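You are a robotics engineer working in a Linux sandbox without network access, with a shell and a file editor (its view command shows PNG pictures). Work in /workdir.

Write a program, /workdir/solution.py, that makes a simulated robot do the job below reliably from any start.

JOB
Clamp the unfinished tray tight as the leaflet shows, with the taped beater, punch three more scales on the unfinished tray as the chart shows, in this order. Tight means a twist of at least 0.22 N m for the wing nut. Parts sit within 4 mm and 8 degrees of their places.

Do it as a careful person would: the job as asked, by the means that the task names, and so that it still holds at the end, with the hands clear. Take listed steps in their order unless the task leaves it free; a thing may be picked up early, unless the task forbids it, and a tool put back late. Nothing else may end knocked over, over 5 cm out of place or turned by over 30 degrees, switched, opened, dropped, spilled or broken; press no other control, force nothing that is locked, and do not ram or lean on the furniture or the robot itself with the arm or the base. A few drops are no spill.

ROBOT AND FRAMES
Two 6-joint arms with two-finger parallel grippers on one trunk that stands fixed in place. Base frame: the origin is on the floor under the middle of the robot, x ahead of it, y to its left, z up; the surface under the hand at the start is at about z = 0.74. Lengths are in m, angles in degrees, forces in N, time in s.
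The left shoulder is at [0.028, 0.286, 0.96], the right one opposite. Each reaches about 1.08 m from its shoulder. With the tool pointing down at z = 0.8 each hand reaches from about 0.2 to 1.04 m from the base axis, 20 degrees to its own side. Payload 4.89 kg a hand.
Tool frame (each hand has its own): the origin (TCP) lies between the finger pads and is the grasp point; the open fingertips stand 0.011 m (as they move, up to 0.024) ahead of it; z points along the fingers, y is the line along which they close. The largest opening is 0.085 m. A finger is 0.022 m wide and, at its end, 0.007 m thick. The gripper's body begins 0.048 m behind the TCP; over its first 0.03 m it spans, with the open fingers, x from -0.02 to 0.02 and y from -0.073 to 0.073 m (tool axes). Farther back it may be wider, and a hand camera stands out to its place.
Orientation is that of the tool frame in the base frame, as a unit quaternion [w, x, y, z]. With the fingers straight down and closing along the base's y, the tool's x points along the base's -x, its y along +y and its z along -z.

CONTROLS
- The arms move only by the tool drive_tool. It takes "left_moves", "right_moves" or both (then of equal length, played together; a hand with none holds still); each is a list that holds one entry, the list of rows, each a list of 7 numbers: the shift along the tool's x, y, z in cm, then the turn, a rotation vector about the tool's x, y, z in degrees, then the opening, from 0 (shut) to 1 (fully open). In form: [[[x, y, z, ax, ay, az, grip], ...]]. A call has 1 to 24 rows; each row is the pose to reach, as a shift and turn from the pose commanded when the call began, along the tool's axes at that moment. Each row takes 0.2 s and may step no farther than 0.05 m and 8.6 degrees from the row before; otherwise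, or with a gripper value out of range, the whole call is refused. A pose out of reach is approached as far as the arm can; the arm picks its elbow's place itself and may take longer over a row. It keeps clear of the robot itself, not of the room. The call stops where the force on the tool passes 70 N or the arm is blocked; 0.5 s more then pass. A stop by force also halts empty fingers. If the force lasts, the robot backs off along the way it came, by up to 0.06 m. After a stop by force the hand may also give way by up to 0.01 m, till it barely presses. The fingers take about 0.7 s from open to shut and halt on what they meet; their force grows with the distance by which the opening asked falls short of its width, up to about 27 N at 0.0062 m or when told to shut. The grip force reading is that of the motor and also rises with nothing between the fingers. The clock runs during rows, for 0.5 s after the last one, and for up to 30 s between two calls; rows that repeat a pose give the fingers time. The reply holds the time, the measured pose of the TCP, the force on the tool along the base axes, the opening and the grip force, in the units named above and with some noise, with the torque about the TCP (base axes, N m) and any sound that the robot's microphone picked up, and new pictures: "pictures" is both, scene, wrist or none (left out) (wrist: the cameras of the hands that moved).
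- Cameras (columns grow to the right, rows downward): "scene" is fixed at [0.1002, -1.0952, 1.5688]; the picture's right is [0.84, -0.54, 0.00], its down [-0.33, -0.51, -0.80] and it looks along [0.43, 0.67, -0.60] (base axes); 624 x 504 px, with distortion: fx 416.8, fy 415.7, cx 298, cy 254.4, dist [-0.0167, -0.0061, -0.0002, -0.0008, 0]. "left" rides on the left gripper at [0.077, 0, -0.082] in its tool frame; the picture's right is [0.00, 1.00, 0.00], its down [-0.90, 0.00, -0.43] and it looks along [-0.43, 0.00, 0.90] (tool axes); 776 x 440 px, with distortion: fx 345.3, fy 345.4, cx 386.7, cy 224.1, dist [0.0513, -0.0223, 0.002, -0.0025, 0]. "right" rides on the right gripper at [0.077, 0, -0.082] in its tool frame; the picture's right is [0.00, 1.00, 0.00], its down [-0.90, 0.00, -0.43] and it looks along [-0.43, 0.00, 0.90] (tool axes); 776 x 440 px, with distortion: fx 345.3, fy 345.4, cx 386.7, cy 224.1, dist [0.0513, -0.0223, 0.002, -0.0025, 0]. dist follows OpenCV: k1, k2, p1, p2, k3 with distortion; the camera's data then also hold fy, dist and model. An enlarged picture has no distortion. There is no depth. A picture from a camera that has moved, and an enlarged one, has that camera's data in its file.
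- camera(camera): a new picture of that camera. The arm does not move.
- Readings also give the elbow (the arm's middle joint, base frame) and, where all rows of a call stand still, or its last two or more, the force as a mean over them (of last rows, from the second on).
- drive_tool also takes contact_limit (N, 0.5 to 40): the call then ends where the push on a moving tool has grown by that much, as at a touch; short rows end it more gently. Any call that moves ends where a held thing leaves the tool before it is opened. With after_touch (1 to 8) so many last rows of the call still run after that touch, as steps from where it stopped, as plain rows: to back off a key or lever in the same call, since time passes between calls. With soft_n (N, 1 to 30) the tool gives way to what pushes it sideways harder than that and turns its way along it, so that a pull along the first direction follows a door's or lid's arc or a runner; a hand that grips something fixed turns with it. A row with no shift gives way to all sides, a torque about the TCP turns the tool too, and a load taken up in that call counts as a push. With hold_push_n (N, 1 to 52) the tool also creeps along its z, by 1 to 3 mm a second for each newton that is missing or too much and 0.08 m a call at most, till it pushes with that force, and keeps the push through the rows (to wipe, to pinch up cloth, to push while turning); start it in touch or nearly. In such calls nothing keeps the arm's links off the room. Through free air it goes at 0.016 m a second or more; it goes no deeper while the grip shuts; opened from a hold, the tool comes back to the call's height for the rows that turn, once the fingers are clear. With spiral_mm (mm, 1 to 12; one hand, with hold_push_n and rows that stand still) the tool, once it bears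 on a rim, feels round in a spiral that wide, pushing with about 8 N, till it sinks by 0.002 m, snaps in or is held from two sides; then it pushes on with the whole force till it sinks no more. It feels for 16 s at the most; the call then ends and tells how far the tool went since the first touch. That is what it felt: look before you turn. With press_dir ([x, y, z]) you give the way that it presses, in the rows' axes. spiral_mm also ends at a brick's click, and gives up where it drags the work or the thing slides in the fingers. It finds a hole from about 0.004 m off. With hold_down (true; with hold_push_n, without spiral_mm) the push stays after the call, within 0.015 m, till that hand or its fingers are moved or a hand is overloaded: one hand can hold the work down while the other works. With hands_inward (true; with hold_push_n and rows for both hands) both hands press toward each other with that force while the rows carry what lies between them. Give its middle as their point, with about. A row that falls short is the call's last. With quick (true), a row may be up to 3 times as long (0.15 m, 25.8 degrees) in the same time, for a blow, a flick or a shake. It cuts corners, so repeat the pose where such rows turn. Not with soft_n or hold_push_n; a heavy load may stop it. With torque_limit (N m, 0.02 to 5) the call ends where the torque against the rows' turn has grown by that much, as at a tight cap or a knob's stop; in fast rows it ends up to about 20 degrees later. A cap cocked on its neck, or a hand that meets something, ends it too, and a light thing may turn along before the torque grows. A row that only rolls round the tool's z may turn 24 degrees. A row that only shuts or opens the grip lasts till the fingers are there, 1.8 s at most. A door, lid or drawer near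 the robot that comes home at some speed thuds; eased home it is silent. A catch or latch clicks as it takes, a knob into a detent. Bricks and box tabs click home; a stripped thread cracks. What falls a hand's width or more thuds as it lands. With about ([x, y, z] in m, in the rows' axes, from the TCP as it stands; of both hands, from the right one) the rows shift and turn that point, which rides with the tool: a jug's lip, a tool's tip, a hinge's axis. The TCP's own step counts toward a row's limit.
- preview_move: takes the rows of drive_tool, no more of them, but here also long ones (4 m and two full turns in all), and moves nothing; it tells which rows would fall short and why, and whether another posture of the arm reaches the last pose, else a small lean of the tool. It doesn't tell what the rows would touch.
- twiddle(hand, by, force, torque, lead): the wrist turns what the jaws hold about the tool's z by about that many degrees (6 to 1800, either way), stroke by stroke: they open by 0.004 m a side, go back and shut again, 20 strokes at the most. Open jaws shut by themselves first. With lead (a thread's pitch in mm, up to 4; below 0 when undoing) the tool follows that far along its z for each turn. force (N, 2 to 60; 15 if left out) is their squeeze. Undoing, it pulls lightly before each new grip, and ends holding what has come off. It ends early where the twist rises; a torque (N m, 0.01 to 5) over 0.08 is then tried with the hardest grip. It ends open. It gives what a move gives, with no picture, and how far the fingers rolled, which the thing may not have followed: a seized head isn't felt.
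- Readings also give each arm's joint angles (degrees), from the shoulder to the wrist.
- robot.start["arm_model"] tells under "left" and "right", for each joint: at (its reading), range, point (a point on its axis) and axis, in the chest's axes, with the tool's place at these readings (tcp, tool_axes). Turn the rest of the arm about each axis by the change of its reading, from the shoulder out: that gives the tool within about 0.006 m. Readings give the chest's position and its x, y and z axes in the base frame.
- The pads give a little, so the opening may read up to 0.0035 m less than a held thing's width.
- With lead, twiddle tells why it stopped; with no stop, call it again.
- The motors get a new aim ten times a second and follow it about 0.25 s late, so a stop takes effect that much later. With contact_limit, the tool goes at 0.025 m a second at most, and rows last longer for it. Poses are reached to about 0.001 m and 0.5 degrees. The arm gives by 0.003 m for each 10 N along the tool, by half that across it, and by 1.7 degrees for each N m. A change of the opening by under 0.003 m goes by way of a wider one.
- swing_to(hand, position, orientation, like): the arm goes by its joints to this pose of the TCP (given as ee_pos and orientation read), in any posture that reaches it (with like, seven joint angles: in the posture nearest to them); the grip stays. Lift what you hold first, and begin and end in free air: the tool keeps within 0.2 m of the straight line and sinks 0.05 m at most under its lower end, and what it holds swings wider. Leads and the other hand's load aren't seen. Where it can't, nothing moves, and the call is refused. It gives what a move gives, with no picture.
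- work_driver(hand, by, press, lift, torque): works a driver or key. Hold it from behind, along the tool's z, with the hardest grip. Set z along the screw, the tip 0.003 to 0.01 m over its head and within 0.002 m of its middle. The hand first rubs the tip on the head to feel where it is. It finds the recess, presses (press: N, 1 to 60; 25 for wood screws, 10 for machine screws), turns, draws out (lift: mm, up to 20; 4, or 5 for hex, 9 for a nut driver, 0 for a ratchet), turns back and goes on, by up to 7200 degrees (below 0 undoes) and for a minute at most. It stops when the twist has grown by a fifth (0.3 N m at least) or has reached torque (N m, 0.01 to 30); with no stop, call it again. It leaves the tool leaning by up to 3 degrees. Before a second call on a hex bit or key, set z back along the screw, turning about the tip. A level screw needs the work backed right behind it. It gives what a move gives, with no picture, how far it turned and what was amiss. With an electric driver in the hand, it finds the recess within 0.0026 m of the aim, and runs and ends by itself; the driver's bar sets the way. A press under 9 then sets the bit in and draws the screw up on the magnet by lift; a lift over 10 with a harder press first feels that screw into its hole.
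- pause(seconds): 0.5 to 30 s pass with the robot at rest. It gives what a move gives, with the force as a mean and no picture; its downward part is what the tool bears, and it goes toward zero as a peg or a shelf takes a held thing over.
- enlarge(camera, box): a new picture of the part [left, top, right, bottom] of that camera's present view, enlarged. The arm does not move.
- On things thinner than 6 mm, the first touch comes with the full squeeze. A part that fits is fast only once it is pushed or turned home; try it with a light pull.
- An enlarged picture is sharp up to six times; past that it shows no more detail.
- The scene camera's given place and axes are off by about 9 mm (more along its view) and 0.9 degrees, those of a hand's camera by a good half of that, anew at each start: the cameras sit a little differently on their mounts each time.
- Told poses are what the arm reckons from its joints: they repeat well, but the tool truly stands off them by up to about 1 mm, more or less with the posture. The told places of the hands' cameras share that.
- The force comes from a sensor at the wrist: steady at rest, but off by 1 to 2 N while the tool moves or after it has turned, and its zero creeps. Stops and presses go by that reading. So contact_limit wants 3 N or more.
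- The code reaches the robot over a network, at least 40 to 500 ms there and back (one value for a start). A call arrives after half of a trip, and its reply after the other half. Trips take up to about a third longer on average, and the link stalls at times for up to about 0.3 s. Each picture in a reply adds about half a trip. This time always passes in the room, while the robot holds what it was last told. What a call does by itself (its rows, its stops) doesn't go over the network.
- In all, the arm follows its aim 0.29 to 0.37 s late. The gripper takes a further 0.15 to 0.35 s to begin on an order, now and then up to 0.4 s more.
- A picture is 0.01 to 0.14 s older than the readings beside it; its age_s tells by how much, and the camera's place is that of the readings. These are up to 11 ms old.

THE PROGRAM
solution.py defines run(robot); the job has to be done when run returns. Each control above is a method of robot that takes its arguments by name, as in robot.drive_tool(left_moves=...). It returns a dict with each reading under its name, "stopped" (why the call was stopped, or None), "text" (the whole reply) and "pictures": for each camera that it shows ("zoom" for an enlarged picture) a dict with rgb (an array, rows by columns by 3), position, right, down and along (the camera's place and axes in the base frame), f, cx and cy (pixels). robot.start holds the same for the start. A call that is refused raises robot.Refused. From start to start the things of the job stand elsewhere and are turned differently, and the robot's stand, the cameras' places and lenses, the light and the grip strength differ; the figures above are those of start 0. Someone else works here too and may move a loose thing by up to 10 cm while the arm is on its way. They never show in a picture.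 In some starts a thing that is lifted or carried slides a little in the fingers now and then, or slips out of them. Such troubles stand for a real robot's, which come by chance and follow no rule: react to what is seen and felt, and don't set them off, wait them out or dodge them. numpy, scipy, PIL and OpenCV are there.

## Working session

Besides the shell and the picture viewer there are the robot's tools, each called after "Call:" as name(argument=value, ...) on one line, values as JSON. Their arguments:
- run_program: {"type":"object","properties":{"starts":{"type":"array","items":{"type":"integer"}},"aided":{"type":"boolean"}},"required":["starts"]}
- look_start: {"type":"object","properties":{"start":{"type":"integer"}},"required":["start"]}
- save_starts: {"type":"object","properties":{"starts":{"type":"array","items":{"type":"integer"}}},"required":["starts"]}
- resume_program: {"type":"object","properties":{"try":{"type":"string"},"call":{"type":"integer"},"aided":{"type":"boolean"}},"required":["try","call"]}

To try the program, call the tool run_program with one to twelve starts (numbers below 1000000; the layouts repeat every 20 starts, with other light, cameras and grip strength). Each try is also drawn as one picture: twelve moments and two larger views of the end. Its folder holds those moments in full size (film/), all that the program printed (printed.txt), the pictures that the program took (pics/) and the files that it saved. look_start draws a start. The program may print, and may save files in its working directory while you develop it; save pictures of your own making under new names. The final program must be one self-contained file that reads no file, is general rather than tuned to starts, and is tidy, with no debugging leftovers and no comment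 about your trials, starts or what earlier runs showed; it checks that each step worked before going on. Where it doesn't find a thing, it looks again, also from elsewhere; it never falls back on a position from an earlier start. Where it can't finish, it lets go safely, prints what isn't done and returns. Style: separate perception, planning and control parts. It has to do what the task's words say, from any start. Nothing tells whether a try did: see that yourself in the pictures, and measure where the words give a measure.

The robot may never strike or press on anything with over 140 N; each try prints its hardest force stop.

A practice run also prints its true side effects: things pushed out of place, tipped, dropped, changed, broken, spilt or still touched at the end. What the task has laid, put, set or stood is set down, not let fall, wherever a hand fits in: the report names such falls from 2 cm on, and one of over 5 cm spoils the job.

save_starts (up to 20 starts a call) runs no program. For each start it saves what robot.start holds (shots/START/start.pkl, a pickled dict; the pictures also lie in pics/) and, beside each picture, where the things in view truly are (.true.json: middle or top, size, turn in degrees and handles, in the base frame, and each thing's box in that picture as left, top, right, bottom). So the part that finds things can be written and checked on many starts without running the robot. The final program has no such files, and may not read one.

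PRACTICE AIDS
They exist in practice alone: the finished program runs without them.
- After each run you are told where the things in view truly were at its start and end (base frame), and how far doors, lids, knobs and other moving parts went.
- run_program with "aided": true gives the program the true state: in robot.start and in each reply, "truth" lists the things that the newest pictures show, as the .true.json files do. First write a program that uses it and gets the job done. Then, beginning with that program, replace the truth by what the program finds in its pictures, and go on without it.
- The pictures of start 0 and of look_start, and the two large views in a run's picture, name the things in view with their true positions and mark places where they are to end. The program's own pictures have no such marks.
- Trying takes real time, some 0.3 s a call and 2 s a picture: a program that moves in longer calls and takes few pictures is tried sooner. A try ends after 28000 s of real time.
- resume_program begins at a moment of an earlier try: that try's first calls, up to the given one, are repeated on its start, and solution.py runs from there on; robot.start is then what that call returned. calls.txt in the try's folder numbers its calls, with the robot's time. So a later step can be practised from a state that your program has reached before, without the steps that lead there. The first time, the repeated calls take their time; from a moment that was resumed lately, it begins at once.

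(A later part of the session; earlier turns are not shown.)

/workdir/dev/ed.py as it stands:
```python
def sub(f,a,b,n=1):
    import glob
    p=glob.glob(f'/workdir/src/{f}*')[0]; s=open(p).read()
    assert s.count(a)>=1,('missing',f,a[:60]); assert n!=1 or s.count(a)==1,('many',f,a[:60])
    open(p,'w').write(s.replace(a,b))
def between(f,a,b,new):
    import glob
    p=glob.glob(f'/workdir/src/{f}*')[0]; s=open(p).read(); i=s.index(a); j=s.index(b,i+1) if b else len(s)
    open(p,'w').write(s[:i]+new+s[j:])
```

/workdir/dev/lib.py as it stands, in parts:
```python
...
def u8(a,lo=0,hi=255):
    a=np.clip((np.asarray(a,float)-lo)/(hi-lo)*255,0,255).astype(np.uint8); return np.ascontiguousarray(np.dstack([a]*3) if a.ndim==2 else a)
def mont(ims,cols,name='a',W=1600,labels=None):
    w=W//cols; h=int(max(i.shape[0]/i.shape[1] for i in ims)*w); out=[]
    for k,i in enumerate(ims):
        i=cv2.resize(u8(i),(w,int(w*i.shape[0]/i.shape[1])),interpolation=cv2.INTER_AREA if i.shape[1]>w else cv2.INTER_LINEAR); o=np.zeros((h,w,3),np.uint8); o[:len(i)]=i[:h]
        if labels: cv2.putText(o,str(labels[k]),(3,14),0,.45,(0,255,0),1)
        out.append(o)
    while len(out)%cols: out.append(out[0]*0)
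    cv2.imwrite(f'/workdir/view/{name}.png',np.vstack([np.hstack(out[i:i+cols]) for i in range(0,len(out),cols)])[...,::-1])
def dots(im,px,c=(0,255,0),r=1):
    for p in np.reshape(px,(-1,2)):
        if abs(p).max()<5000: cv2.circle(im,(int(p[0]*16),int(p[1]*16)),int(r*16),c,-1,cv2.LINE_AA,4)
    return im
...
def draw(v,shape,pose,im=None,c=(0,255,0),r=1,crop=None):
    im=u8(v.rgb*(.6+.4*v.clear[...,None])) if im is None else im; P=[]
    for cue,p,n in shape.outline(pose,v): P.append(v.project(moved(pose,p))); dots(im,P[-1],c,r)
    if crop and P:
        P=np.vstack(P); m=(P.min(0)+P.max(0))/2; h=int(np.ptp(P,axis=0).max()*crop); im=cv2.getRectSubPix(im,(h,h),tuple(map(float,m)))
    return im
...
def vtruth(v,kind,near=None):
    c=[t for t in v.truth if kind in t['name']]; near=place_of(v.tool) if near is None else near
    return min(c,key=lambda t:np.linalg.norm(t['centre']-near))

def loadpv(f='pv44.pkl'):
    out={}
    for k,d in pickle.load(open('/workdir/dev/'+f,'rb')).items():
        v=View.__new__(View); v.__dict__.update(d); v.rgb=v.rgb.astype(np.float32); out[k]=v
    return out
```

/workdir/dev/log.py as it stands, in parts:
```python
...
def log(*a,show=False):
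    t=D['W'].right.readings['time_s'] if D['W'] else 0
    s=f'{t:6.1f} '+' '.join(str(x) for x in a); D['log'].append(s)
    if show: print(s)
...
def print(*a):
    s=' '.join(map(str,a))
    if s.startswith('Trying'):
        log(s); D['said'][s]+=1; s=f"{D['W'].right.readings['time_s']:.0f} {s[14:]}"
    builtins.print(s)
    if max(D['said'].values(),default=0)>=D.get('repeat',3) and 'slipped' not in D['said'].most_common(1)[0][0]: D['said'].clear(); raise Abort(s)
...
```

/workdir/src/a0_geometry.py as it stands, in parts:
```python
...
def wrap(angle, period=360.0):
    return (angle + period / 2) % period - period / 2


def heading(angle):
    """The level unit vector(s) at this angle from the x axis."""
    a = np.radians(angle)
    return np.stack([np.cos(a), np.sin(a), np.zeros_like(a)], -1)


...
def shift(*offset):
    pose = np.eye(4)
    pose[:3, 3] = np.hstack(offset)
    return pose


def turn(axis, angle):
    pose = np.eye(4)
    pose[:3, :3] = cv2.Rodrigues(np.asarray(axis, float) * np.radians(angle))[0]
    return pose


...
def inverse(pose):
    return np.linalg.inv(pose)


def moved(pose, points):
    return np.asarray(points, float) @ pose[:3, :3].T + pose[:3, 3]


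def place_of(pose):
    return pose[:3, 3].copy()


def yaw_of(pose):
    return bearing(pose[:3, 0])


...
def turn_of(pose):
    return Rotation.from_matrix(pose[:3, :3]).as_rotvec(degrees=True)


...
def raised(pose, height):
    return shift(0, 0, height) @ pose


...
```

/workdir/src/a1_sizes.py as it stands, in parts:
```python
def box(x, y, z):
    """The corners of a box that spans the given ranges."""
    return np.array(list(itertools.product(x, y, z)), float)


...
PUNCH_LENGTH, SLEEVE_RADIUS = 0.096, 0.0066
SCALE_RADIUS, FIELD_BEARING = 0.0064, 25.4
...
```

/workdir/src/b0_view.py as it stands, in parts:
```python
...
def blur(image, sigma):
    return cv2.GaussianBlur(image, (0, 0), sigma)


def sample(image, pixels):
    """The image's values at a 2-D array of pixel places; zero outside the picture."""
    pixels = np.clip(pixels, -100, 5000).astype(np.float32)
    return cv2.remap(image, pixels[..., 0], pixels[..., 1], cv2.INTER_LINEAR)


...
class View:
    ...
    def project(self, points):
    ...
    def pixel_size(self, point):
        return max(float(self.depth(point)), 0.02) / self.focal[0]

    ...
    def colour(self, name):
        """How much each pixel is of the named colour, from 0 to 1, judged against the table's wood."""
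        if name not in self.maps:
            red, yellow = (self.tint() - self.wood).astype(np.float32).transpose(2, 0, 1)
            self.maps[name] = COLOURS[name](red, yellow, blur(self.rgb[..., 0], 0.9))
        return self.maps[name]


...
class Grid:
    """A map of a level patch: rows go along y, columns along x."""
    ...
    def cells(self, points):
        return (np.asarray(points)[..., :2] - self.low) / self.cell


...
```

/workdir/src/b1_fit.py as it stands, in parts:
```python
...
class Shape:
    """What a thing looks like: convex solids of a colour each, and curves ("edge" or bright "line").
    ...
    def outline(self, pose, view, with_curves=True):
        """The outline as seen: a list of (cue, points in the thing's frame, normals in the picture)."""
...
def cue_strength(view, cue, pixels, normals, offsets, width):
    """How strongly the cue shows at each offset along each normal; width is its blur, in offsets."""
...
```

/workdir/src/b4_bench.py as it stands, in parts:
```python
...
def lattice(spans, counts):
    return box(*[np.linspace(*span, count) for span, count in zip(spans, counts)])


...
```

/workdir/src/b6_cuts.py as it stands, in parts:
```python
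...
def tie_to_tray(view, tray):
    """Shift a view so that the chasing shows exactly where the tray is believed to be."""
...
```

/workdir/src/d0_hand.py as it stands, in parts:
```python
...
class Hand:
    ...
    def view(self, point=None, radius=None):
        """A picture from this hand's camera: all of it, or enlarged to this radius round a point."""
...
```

View /workdir/view/a.png

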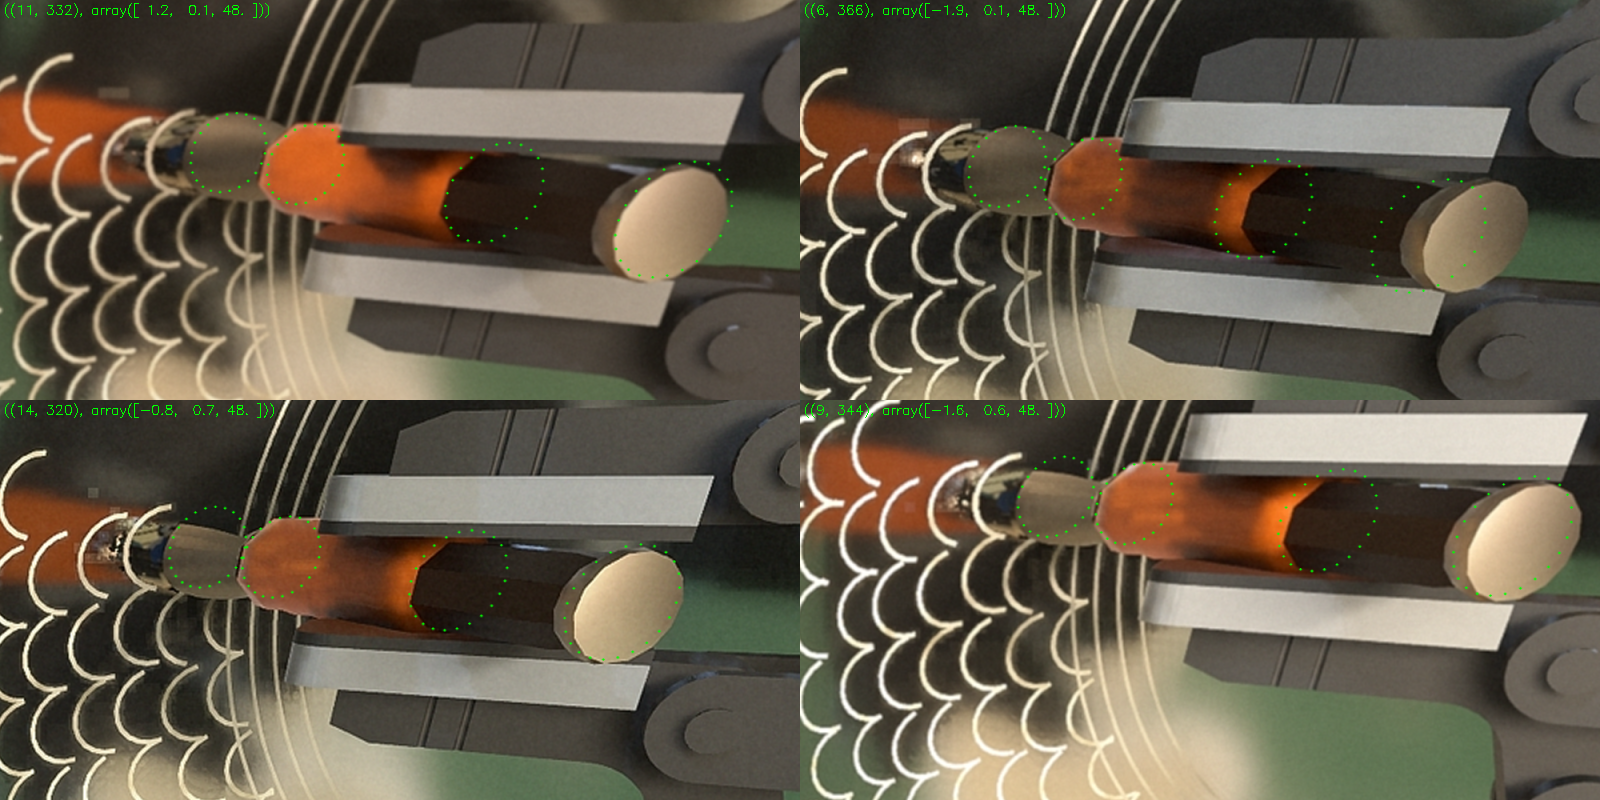

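```bash
cd /workdir/dev; export OMP_NUM_THREADS=1; cat > e.py <<'E'
from ed import *
between('b6','def locate_punch','def cut_width','''def arc(radius, z, angles=np.linspace(-60, 60, 9)):
    return radius * heading(angles) + z * Z


def flanks(radius):
    return box((0,), (-radius, radius), (0.028, 0.030, 0.032, 0.034))


# The borders by which the held punch is known from either side: (colour, points on it, points beside it).
FRONT_MARKS = [("orange", arc(0.0062, 0.0268), arc(0.0062, 0.0238)), ("orange", flanks(0.0060), flanks(0.0074)),
               ("orange", arc(0.0054, 0.0675), arc(0.0054, 0.0695)), ("black", arc(0.0056, 0.0925), arc(0.0056, 0.0945)),
               ("black", arc(-0.0063, PUNCH_LENGTH), arc(-0.0049, PUNCH_LENGTH))]
BACK_MARKS = [("orange", arc(-0.0058, 0.0258), arc(-0.0058, 0.0246)), ("orange", flanks(0.0062), flanks(0.0072))]


def match_marks(marks, pose, view, *passes):
    """How well the punch's marks fit a view at best, and its pose then.

    Each pass gives the reach and the step of a search along x, y and z in mm, and in pitch.
    """
    def shown(cue, points):
        placed = (points - foot) @ turns.as_matrix().transpose(0, 2, 1) + foot + tries[:, None, :3] / 1000
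        return sample(blur(view.colour(cue), width), view.project(moved(pose, placed))).mean(1)

    foot, width = 0.025 * Z, 0.0003 / view.pixel_size(place_of(pose))
    for spans in passes:
        tries = np.array(list(itertools.product(*(np.arange(-far, far + 1e-6, step) for far, step in spans))))
        turns = Rotation.from_rotvec(tries[:, 3:] * Y, degrees=True)
        scores = np.mean([shown(cue, inner) - shown(cue, outer) for cue, inner, outer in marks], 0)
        *offset, pitch = tries[scores.argmax()]
        pose = pose @ shift(foot + np.array(offset) / 1000) @ turn(Y, pitch) @ shift(-foot)
    return float(scores.max()), pose


def locate_punch(pose, view, slot):
    """How well the punch that stands near a slot fits the other hand's view, and its pose."""
    return match_marks(FRONT_MARKS, raised(pose, slot[2, 3] - pose[2, 3]), view,
                       ((10, 0.5), (1.5, 1.5), (0, 1), (15, 0.5)), ((0.6, 0.1), (1.6, 0.1), (0, 1), (0.8, 0.1)))


def blade_edges(spin):
    """The edges of the gouge that show from behind when it is turned by this angle."""
    def on_blade(angle):
        return abs(wrap(angle - spin)) <= 85

    def shows(angle):
        return (abs(wrap(angle)) > 89) | ~on_blade(180 - angle)

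    sides = [angle for angle in (spin - 85, spin + 85, -90, 90) if on_blade(angle) and shows(angle)]
    angles = np.arange(spin - 80, spin + 81, 10)
    lines = [SCALE_RADIUS * heading(angle) + np.arange(0.001, 0.011, 0.001)[:, None] * Z for angle in sides]
    return Shape(curves=[(line, "edge") for line in (*lines, arc(SCALE_RADIUS, 0, angles[shows(angles)]))])


def read_blade(pose, view):
    """The same from the holding hand's own camera, and by how many degrees the punch is turned from that."""
    def fitness(spin):
        (cue, points, normals), = blade_edges(spin).outline(pose, view)
        offsets = np.arange(-0.0015, 0.00151, 0.0001)[None] / view.pixel_size(place_of(pose))
        strength = cue_strength(view, cue, view.project(moved(pose, points)), normals, offsets, 1.0)
        return strength[:, 10:-10].max(1).mean()

    score, pose = match_marks(BACK_MARKS, pose, view, ((0, 1), (3, 0.5), (30, 0.5), (0, 1)),
                              ((0, 1), (0.6, 0.1), (0.6, 0.1), (0, 1)))
    return score, pose, {s: fitness(s) for s in range(-135, 181, 45)}


''')
E
python e.py; cat > t15.py <<'E'
from lib import *
A=loadpv(); ims=[];L=[]
for k,v in A.items():
    p=[p for n,p in v.things if n=='punch'][0]
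    if 'slot' in v.extra:
        tray=[p for n,p in v.things if n=='tray'][0]; tie_to_tray(v,tray); sl=v.extra['slot']; t=vtruth(v,'punch')
        t0=time.time(); sc,q=locate_punch(sl,v,sl); r=inverse(sl)@q
        if k[1]%2==0 or sc<.45: print(k,f'{sc:.2f}','tip',(r[:2,3]*1000).round(1),f'pitch {turn_of(r)[1]:.1f}/{t["tilt"]}','err',(1000*(moved(q,.048*Z)-t['centre'])@sl[:3,:3])[:2].round(1))
    if 'spin' in v.extra:
        sc,q,f=read_blade(p,v); s=round(wrap(vtruth(v,'punch')['yaw']-yaw_of(p))/45)*45
        print(k,s,f'{sc:.2f}',(1000*(inverse(p)@q)[:3,3]).round(1),{a:round(float(b),2) for a,b in sorted(f.items(),key=lambda e:-e[1])[:3]})
        ims.append(draw(v,blade_edges(s),q)[:,240:540])
mont(ims,7)
E
python t15.py
```

```text
(0, 41) 45 0.76 [ 0.   1.7 -0.8] {45: 0.5, 135: 0.43, -135: 0.28}
(0, 43) 45 0.83 [-0.   1.7 -0.8] {45: 0.54, 135: 0.46, 90: 0.37}
(2, 51) -90 0.62 [-0.   0.9 -4.7] {90: 0.43, -135: 0.3, -45: 0.25}
(2, 53) -90 0.61 [ 0.   0.9 -4.8] {90: 0.47, -45: 0.39, -135: 0.37}
(2, 390) 0.70 tip [3.2 0.4] pitch -1.0/3 err [-0.   0.1]
(2, 400) 0.50 tip [ 7.8 -0.7] pitch -5.0/7 err [0.1 0.7]
(2, 405) 0.44 tip [12.5 -2.2] pitch -7.2/11 err [ 0.3 -0.2]
(2, 410) 0.64 tip [1.1 0.2] pitch -1.9/4 err [0.2 0.7]
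(5, 50) 135 0.61 [ 0.   2.  -0.5] {45: 0.49, 135: 0.45, 90: 0.36}
(5, 52) 135 0.68 [-0.   2.1 -0.5] {45: 0.57, 135: 0.5, 90: 0.38}
(6, 51) -90 0.63 [ 0.   0.1 -0.2] {-90: 0.68, 0: 0.4, 180: 0.38}
(6, 53) -90 0.60 [ 0.   0.1 -0.3] {-90: 0.69, 0: 0.46, 180: 0.43}
(6, 366) 0.56 tip [-0.8 -0. ] pitch -2.3/4 err [-0.8 -0.1]
(6, 376) 0.57 tip [-3.7  0.1] pitch -4.1/6 err [-0.3 -0.2]
(6, 386) 0.45 tip [-2.6  0. ] pitch -4.9/6 err [-0.3  0.5]
(7, 52) 180 0.68 [-0.   0.2 -0.7] {180: 0.67, 90: 0.56, 0: 0.53}
(7, 54) 180 0.71 [-0.   0.  -0.7] {180: 0.8, 90: 0.62, -135: 0.56}
(7, 370) 0.68 tip [-2.6  0.7] pitch -2.1/4 err [-0.8  0.1]
(7, 380) 0.54 tip [-3.9  0.5] pitch -3.7/6 err [-0.4  0.7]
(7, 385) 0.44 tip [-3.6  0.2] pitch -4.4/7 err [-0.4  1.8]
(7, 390) 0.41 tip [-0.5  1. ] pitch -5.9/7 err [0.  2.9]
(9, 344) 0.79 tip [-1.3  0.6] pitch 0.1/1 err [ 0.3 -0. ]
(9, 354) 0.74 tip [1.8 0.7] pitch -1.4/3 err [ 0.  -0.1]
(9, 364) 0.77 tip [7.  0.5] pitch -4.9/7 err [-0.4  0.3]
(9, 376) 0.74 tip [9.5 0.7] pitch -6.3/8 err [ 0. -0.]
(9, 388) 0.70 tip [10.9  1.1] pitch -7.4/9 err [0.5 0.4]
(9, 410) 0.82 tip [10.   0.5] pitch -6.9/9 err [ 0.  -0.2]
(9, 434) 0.79 tip [10.3  0.9] pitch -7.3/9 err [-0.1  0.2]
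(9, 444) 0.60 tip [10.8  0.9] pitch -7.8/10 err [0.1 0.2]
(11, 50) -45 0.73 [-0.   0.2 -0.5] {-45: 0.46, -135: 0.45, -90: 0.35}
(11, 52) -45 0.75 [-0.   0.1 -0.5] {-135: 0.68, -45: 0.55, 180: 0.53}
(11, 332) 0.72 tip [0.7 0.3] pitch -0.3/1 err [-0.7  0.2]
(11, 346) 0.72 tip [0.7 0.5] pitch -0.4/1 err [-0.8  0.4]
(11, 366) 0.69 tip [ 0.  -0.1] pitch -0.5/2 err [-0.9  0.2]
(11, 378) 0.71 tip [1.1 0.1] pitch -0.6/2 err [-0.7 -0.2]
(11, 390) 0.71 tip [0.4 0.2] pitch -0.7/2 err [-0.7  0.5]
(11, 406) 0.74 tip [-0.5  0.1] pitch -0.5/1 err [-1.1  0.1]
(11, 416) 0.66 tip [ 0.6 -0.3] pitch -0.9/2 err [-0.9  0.4]
(11, 446) 0.69 tip [ 0.4 -0.1] pitch -1.2/2 err [-1.4  0.6]
(13, 52) -135 0.69 [-0.   1.8 -0.7] {-45: 0.53, -135: 0.51, -90: 0.45}
(13, 54) -135 0.73 [ 0.   2.  -0.7] {-135: 0.59, -45: 0.57, 180: 0.47}
(13, 362) 0.41 tip [ 1.3 -1.7] pitch 4.6/4 err [ 0.7 -0.2]
(13, 434) 0.60 tip [-5.5 -3. ] pitch 2.0/1 err [-0.2 -1.1]
(13, 444) 0.64 tip [-0.7  0. ] pitch 0.9/1 err [-0.6 -0.8]
(13, 454) 0.49 tip [13.  -1.7] pitch -7.8/12 err [-0.5 -1.8]
(14, 320) 0.67 tip [-0.8  0.5] pitch 0.2/1 err [ 0.1 -0.2]
(14, 332) 0.65 tip [-0.4 -0.2] pitch -0.3/2 err [-0.4 -0. ]
(14, 344) 0.65 tip [0.5 0.2] pitch -0.5/2 err [-0.5 -0.1]
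(14, 364) 0.65 tip [1.7 0.1] pitch -1.4/3 err [-0.2 -0.5]
(14, 374) 0.64 tip [3.5 0.4] pitch -2.3/4 err [-0.6 -0.1]
(14, 384) 0.50 tip [12.3 -1.5] pitch -8.3/11 err [-0.3 -1. ]
(15, 322) 0.64 tip [ 1.4 -0.2] pitch -0.6/2 err [-0.7  0.8]
(15, 334) 0.63 tip [ 3.4 -0.1] pitch -2.4/4 err [-1.   0.4]
(15, 344) 0.56 tip [11.6 -0.2] pitch -6.9/9 err [-0.7  1.2]
```

View /workdir/view/a.png

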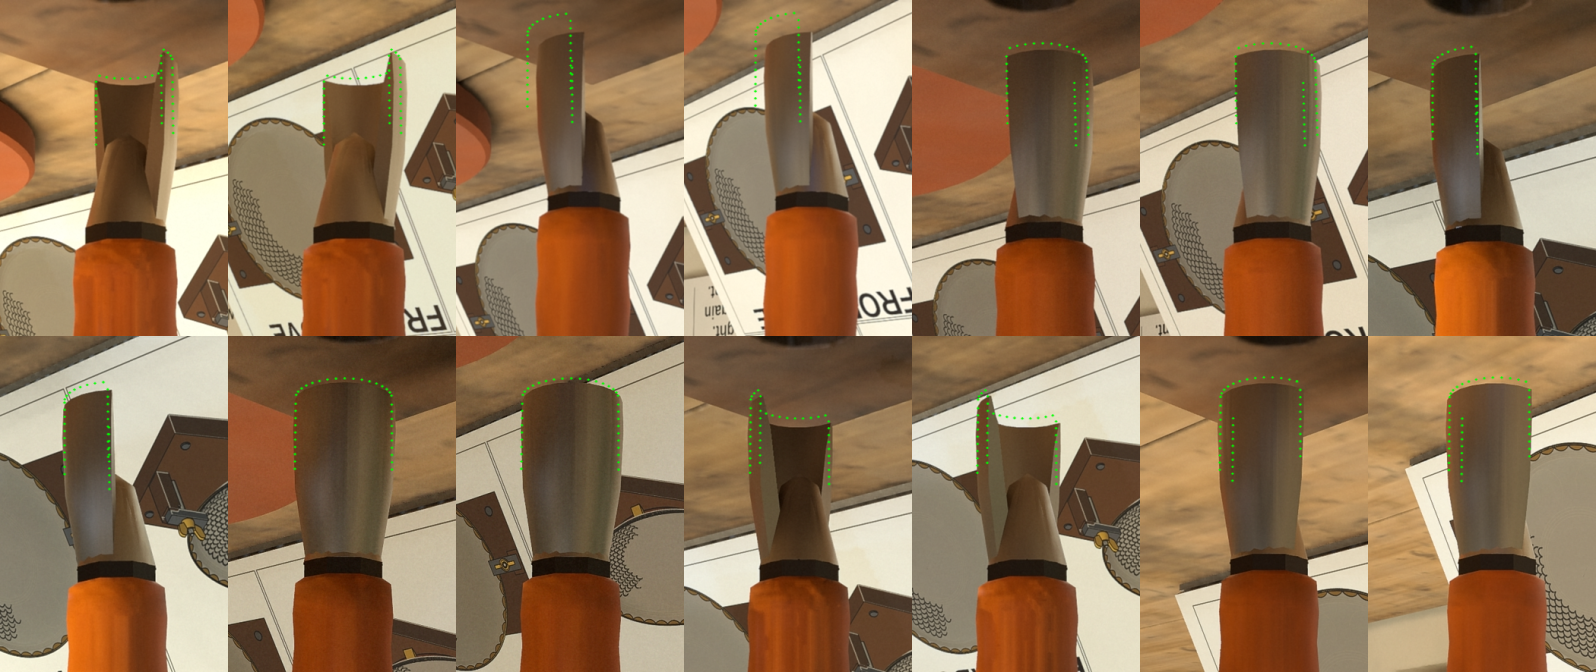

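```bash
cd /workdir/dev; export OMP_NUM_THREADS=1; cat > e.py <<'E'
from ed import *
between('b6','def blade_edges','def cut_width','''def locate_held_punch(pose, view):
    """The same from the holding hand's own camera, which tells how far it has slid along its length."""
    return match_marks(BACK_MARKS, pose, view,
                       ((0, 1), (3, 0.5), (30, 0.5), (0, 1)), ((0, 1), (0.6, 0.1), (0.6, 0.1), (0, 1)))


def blade_edges(spin):
    """Points on the edges that the gouge shows from behind when turned by this angle, and a step across each."""
    def on_blade(angle):
        return abs(wrap(angle - spin)) <= 86

    def in_front(angle):
        return abs(wrap(angle)) > 89 or not on_blade(180 - angle)

    edges = [(SCALE_RADIUS * heading(angle), Z) for angle in np.arange(spin - 80.0, spin + 81, 8)
             if in_front(angle) and abs(wrap(angle, 180)) < 65]
    for z in np.arange(0.001, 0.021, 0.001):
        radius = np.interp(z, (0, 0.008, 0.016, 0.022), (0.0064, 0.0068, 0.0062, 0.0053))
        edges += [(arc(radius, z, angle), Y) for angle in (spin - 85.0, spin + 85.0, -90.0, 90.0)
                  if on_blade(angle) and in_front(angle)]
        core = np.interp(z, (0.011, 0.0225), (0.0022, 0.005))
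        edges += [((0, y, z), Y) for y in (-core, core)
                  if z > 0.011 and not on_blade(180 - np.degrees(np.arcsin(y / radius)))]
    return np.array(edges).transpose(1, 0, 2) * [[[1]], [[0.00025]]]


def read_spin(pose, views):
    """By how many eighths of a turn the held punch is turned from this pose, in degrees."""
    def sharpness(spin):
        points, steps = blade_edges(spin)
        total = 0.0
        for view in views:
            seen = view.tool @ inverse(views[0].tool) @ pose
            sides = [np.log(sample(view.rgb, view.project(moved(seen, points + way * steps + offsets[:, None]))) + 30)
                     for way in (-1, 1)]
            jumps = np.linalg.norm(sides[0] - sides[1], axis=2)
            total += (jumps / (jumps + K1) - K2).sum(1)
        return total.max()

    offsets = lattice(((0, 0), (-0.002, 0.002), (-0.001, 0.003)), (1, 21, 21))
    return {s: sharpness(s) for s in range(-135, 181, 45)}


''')
E
python e.py; cat > t15.py <<'E'
import lib
from lib import *
A=loadpv(); ims=[];L=[]
for lib.K1,lib.K2 in((.1,.4),(.2,.3),(.2,.2),(.3,.2)):
  o=[]
  for k,v in A.items():
    p=[p for n,p in v.things if n=='punch'][0]
    if 'spin' in v.extra:
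        sc,q=locate_held_punch(p,v); s=round(wrap(vtruth(v,'punch')['yaw']-yaw_of(p))/45)*45
        for vs in ([v],[v,A.get((k[0],k[1]+2))]):
            if vs[-1] is None: continue
            f=read_spin(q,vs); t=f.pop(s); b=max(f,key=f.get); o.append(f'{"*" if len(vs)>1 else ""}{s}:{t:.0f}/{f[b]:.0f}({b})')
  print(lib.K1,lib.K2,*o)
for k,v in A.items():
    if k[0] not in(9,11,14): continue
    tray=[p for n,p in v.things if n=='tray'][0]
    if 'slot' in v.extra:
        tie_to_tray(v,tray); sl=v.extra['slot']; sc,q=locate_punch(sl,v,sl); print(((inverse(sl)@q)[:2,3]*1000).round(1),end='')
    if 'cut' in v.extra:
        tie_to_tray(v,tray); slot=v.extra['cut']; grey=v.rgb.mean(2)
        c=lattice(((-.003,.003+.01*(k[0]==9)),(-.003,.003),(0,0)),(81,41,1)); arcs=(SCALE_RADIUS+np.array([-9,-2,0,2,9])/1e4)[:,None]*heading(np.linspace(-75,75,31))[:,None]
        P=moved(slot,c[:,None,None]+arcs); l=sample(grey,v.project(P.reshape(len(c),-1,3))).reshape(P.shape[:3]); r=np.median(l[...,1:4].mean(2)-l[...,::4].max(2),axis=1)
        print('\n  CUT',k,(c[r.argmax()]*1000).round(1),round(r.max()))
E
python t15.py
```

```text
0.1 0.4 45:29/14(0) *45:59/24(135) 45:31/16(135) -90:20/9(-135) *-90:43/19(-135) -90:22/13(-135) 135:17/15(45) *135:38/35(45) 135:22/20(45) -90:23/11(-135) *-90:47/22(-135) -90:24/12(-135) 180:15/13(90) *180:37/28(0) 180:23/16(0) -45:28/15(0) *-45:59/32(-135) -45:33/20(-135) -135:18/14(-45) *-135:38/27(135) -135:21/13(135)
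0.2 0.3 45:28/13(0) *45:57/22(135) 45:30/15(135) -90:19/8(-135) *-90:41/19(-135) -90:22/12(-135) 135:16/12(45) *135:36/30(45) 135:21/18(45) -90:23/10(-135) *-90:46/22(-135) -90:23/12(-135) 180:13/10(90) *180:35/26(0) 180:23/16(0) -45:26/15(0) *-45:55/32(-135) -45:31/21(-135) -135:17/12(-45) *-135:36/26(135) -135:20/13(135)
0.2 0.2 45:37/20(0) *45:75/39(-45) 45:39/20(135) -90:25/15(-45) *-90:52/34(-45) -90:27/20(-45) 135:21/21(45) *135:47/48(45) 135:27/27(45) -90:28/18(-45) *-90:57/36(-45) -90:29/19(-45) 180:18/17(0) *180:46/41(0) 180:29/24(0) -45:35/22(0) *-45:73/45(0) -45:40/26(-135) -135:22/21(-45) *-135:47/42(-45) -135:26/21(-45)
0.3 0.2 45:30/15(0) *45:62/28(-45) 45:32/16(135) -90:20/10(-135) *-90:44/23(-45) -90:23/14(-45) 135:16/14(45) *135:38/34(45) 135:22/20(45) -90:24/12(-45) *-90:48/26(-135) -90:25/15(-135) 180:13/12(0) *180:37/30(0) 180:25/19(0) -45:28/18(0) *-45:59/36(0) -45:32/23(-135) -135:18/15(-45) *-135:39/30(135) -135:22/16(-45)
[-1.3  0.6][1.2 0.2][1.8 0.7][5.4 0.7][7.  0.5][7.4 0.6][9.5 0.7][9.3 0.3][10.9  1.1]
  CUT (9, 395) [ 7.8 -0.1  0. ] 48

  CUT (9, 397) [7.8 0.  0. ] 37

  CUT (9, 399) [ 7.6 -0.1  0. ] 139
[10.7  0.8][10.   0.5][10.   0.8]
  CUT (9, 424) [ 7.8 -0.1  0. ] 59

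  CUT (9, 426) [ 7.6 -0.4  0. ] 50

  CUT (9, 428) [ 7.8 -0.1  0. ] 171
[10.3  0.9][12.8  0.3][10.8  0.9][13.4  1.1][-0.6 -0.1][0.7 0.3][0.6 0.3][0.7 0.5][ 0.3 -0.5]
  CUT (11, 358) [1.  0.2 0. ] 31
[ 0.  -0.1][-0.7 -0.5][1.1 0.1][ 0.4 -0.4][0.4 0.2]
  CUT (11, 398) [ 1.4 -0.4  0. ] 41
[-0.5  0.1][ 0.1 -0.7][ 0.6 -0.3][0.3 0. ][ 0.4 -0.1]
  CUT (11, 453) [ 2.5 -0.6  0. ] 115
[-0.8  0.5][-0.3 -0. ][-0.4 -0.2][ 1.9 -0.1][0.5 0.2][ 1.9 -0.2]
  CUT (14, 356) [ 3.  -0.3  0. ] 28
[1.7 0.1][3.6 0.2][3.5 0.4][ 7.2 -0.7][12.3 -1.5]
```

```bash
cd /workdir; grep -E ' punch [0-9]+ |strike|cut ' runs/044_start11/log.txt | cut -c1-25 | tr -s ' ' | tr '\n' ';'; echo; grep -E ' punch [0-9]+ |strike|cut ' runs/044_start14/log.txt | cut -c1-25 | tr -s ' '| tr '\n' ';'; echo;  grep -E ' punch [0-9]+ |strike|cut ' runs/044_start9/log.txt | cut -c1-25 | tr -s ' '| tr '\n' ';'; ls runs/044_start11; python - <<'E'
import json,glob
for s in range(8):
  for c in ['scene']:
    for t in json.load(open(f'/workdir/shots/{s}/pics/000_{c}.true.json'))['things']:
        if 'punch' in t['name']: print(t.get('tilt'),t.get('yaw'),t['size'],end='; ')
E
cd dev; cat > t15.py <<'E'
from lib import *
A=loadpv(); ims=[];L=[]
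for k in [(11,358),(11,398),(11,453),(14,356)]:
    v=A[k]; tray=[p for n,p in v.things if n=='tray'][0]; tie_to_tray(v,tray); sl=v.extra['cut']
    g=Grid((-.012,-.012),(.016,.026),.00007); im=u8(sample(v.rgb,v.project(moved(sl,g.points(0)))))
    dots(im,g.cells(arc(.0064,0))); ims.append(im)
mont(ims,4,W=1200)
E
python t15.py
```

```text
 746.7 punch 327 0.11 of; 752.2 punch 332 0.11 of; 765.5 strike 337 ; 765.5 punch 339 0.13 of; 779.0 strike 344 ; 779.0 punch 346 0.14 of; 786.5 punch 351 0.13 of; 799.7 strike 356 ; 801.4 cut 358 0.68; 801.4 cut 358 0.00; 812.6 punch 366 0.15 of; 826.1 strike 371 ; 826.1 punch 373 0.12 of; 833.7 punch 378 0.13 of; 839.2 punch 383 0.13 of; 852.9 strike 388 ; 852.9 punch 390 0.14 of; 867.6 strike 396 ; 869.3 cut 398 0.68; 869.3 cut 398 0.78; 879.9 punch 406 0.12 of; 885.6 punch 411 0.14 of; 891.1 punch 416 0.16 of; 905.6 strike 422 ; 929.9 punch 439 0.15 of; 943.6 strike 444 ; 943.6 punch 446 0.19 of; 957.2 strike 451 ; 958.9 cut 453 0.78; 958.9 cut 453 0.88;
 754.5 punch 320 0.06 of; 760.0 punch 325 0.06 of; 774.3 strike 330 ; 774.3 punch 332 0.07 of; 781.7 punch 337 0.07 of; 795.6 strike 342 ; 795.6 punch 344 0.08 of; 803.0 punch 349 0.08 of; 816.5 strike 354 ; 818.2 cut 356 0.73; 818.2 cut 356 0.00; 829.7 punch 364 0.07 of; 835.2 punch 369 0.08 of; 840.7 punch 374 0.09 of; 846.1 punch 379 0.10 of; 851.4 punch 384 0.13 of;
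 920.0 punch 344 0.11 of; 926.8 punch 349 0.10 of; 933.7 punch 354 0.14 of; 940.6 punch 359 0.17 of; 947.6 punch 364 0.15 of; 962.4 strike 369 ; 962.4 punch 371 0.18 of; 971.8 punch 376 0.20 of; 986.6 strike 381 ; 986.6 punch 383 0.21 of; 996.0 punch 388 0.22 of;1010.6 strike 393 ;1012.6 cut 395 0.00;1012.6 cut 395 0.88;1015.2 cut 397 0.00;1015.2 cut 397 0.83;1018.3 cut 399 0.00;1018.3 cut 399 0.88;1028.4 punch 405 0.19 of;1035.3 punch 410 0.19 of;1050.2 strike 415 ;1050.2 punch 417 0.20 of;1065.8 strike 422 ;1067.8 cut 424 0.00;1067.8 cut 424 0.88;1070.5 cut 426 0.00;1070.5 cut 426 0.83;1073.5 cut 428 0.00;1073.5 cut 428 0.88;1084.1 punch 434 0.23 of;1090.9 punch 439 0.25 of;1097.8 punch 444 0.24 of;1104.7 punch 449 0.43 of;calls.txt
film
film.png
log.txt
pics
printed.txt
solution.py
states.pkl
views.pkl
2 0.0 [0.013, 0.013, 0.096]; 2 0.0 [0.013, 0.013, 0.096]; 2 0.0 [0.013, 0.013, 0.096]; 2 0.0 [0.013, 0.013, 0.096]; 2 0.0 [0.013, 0.013, 0.096]; 2 0.0 [0.013, 0.013, 0.096]; 2 0.0 [0.013, 0.013, 0.096]; 2 0.0 [0.013, 0.013, 0.096]; 
```

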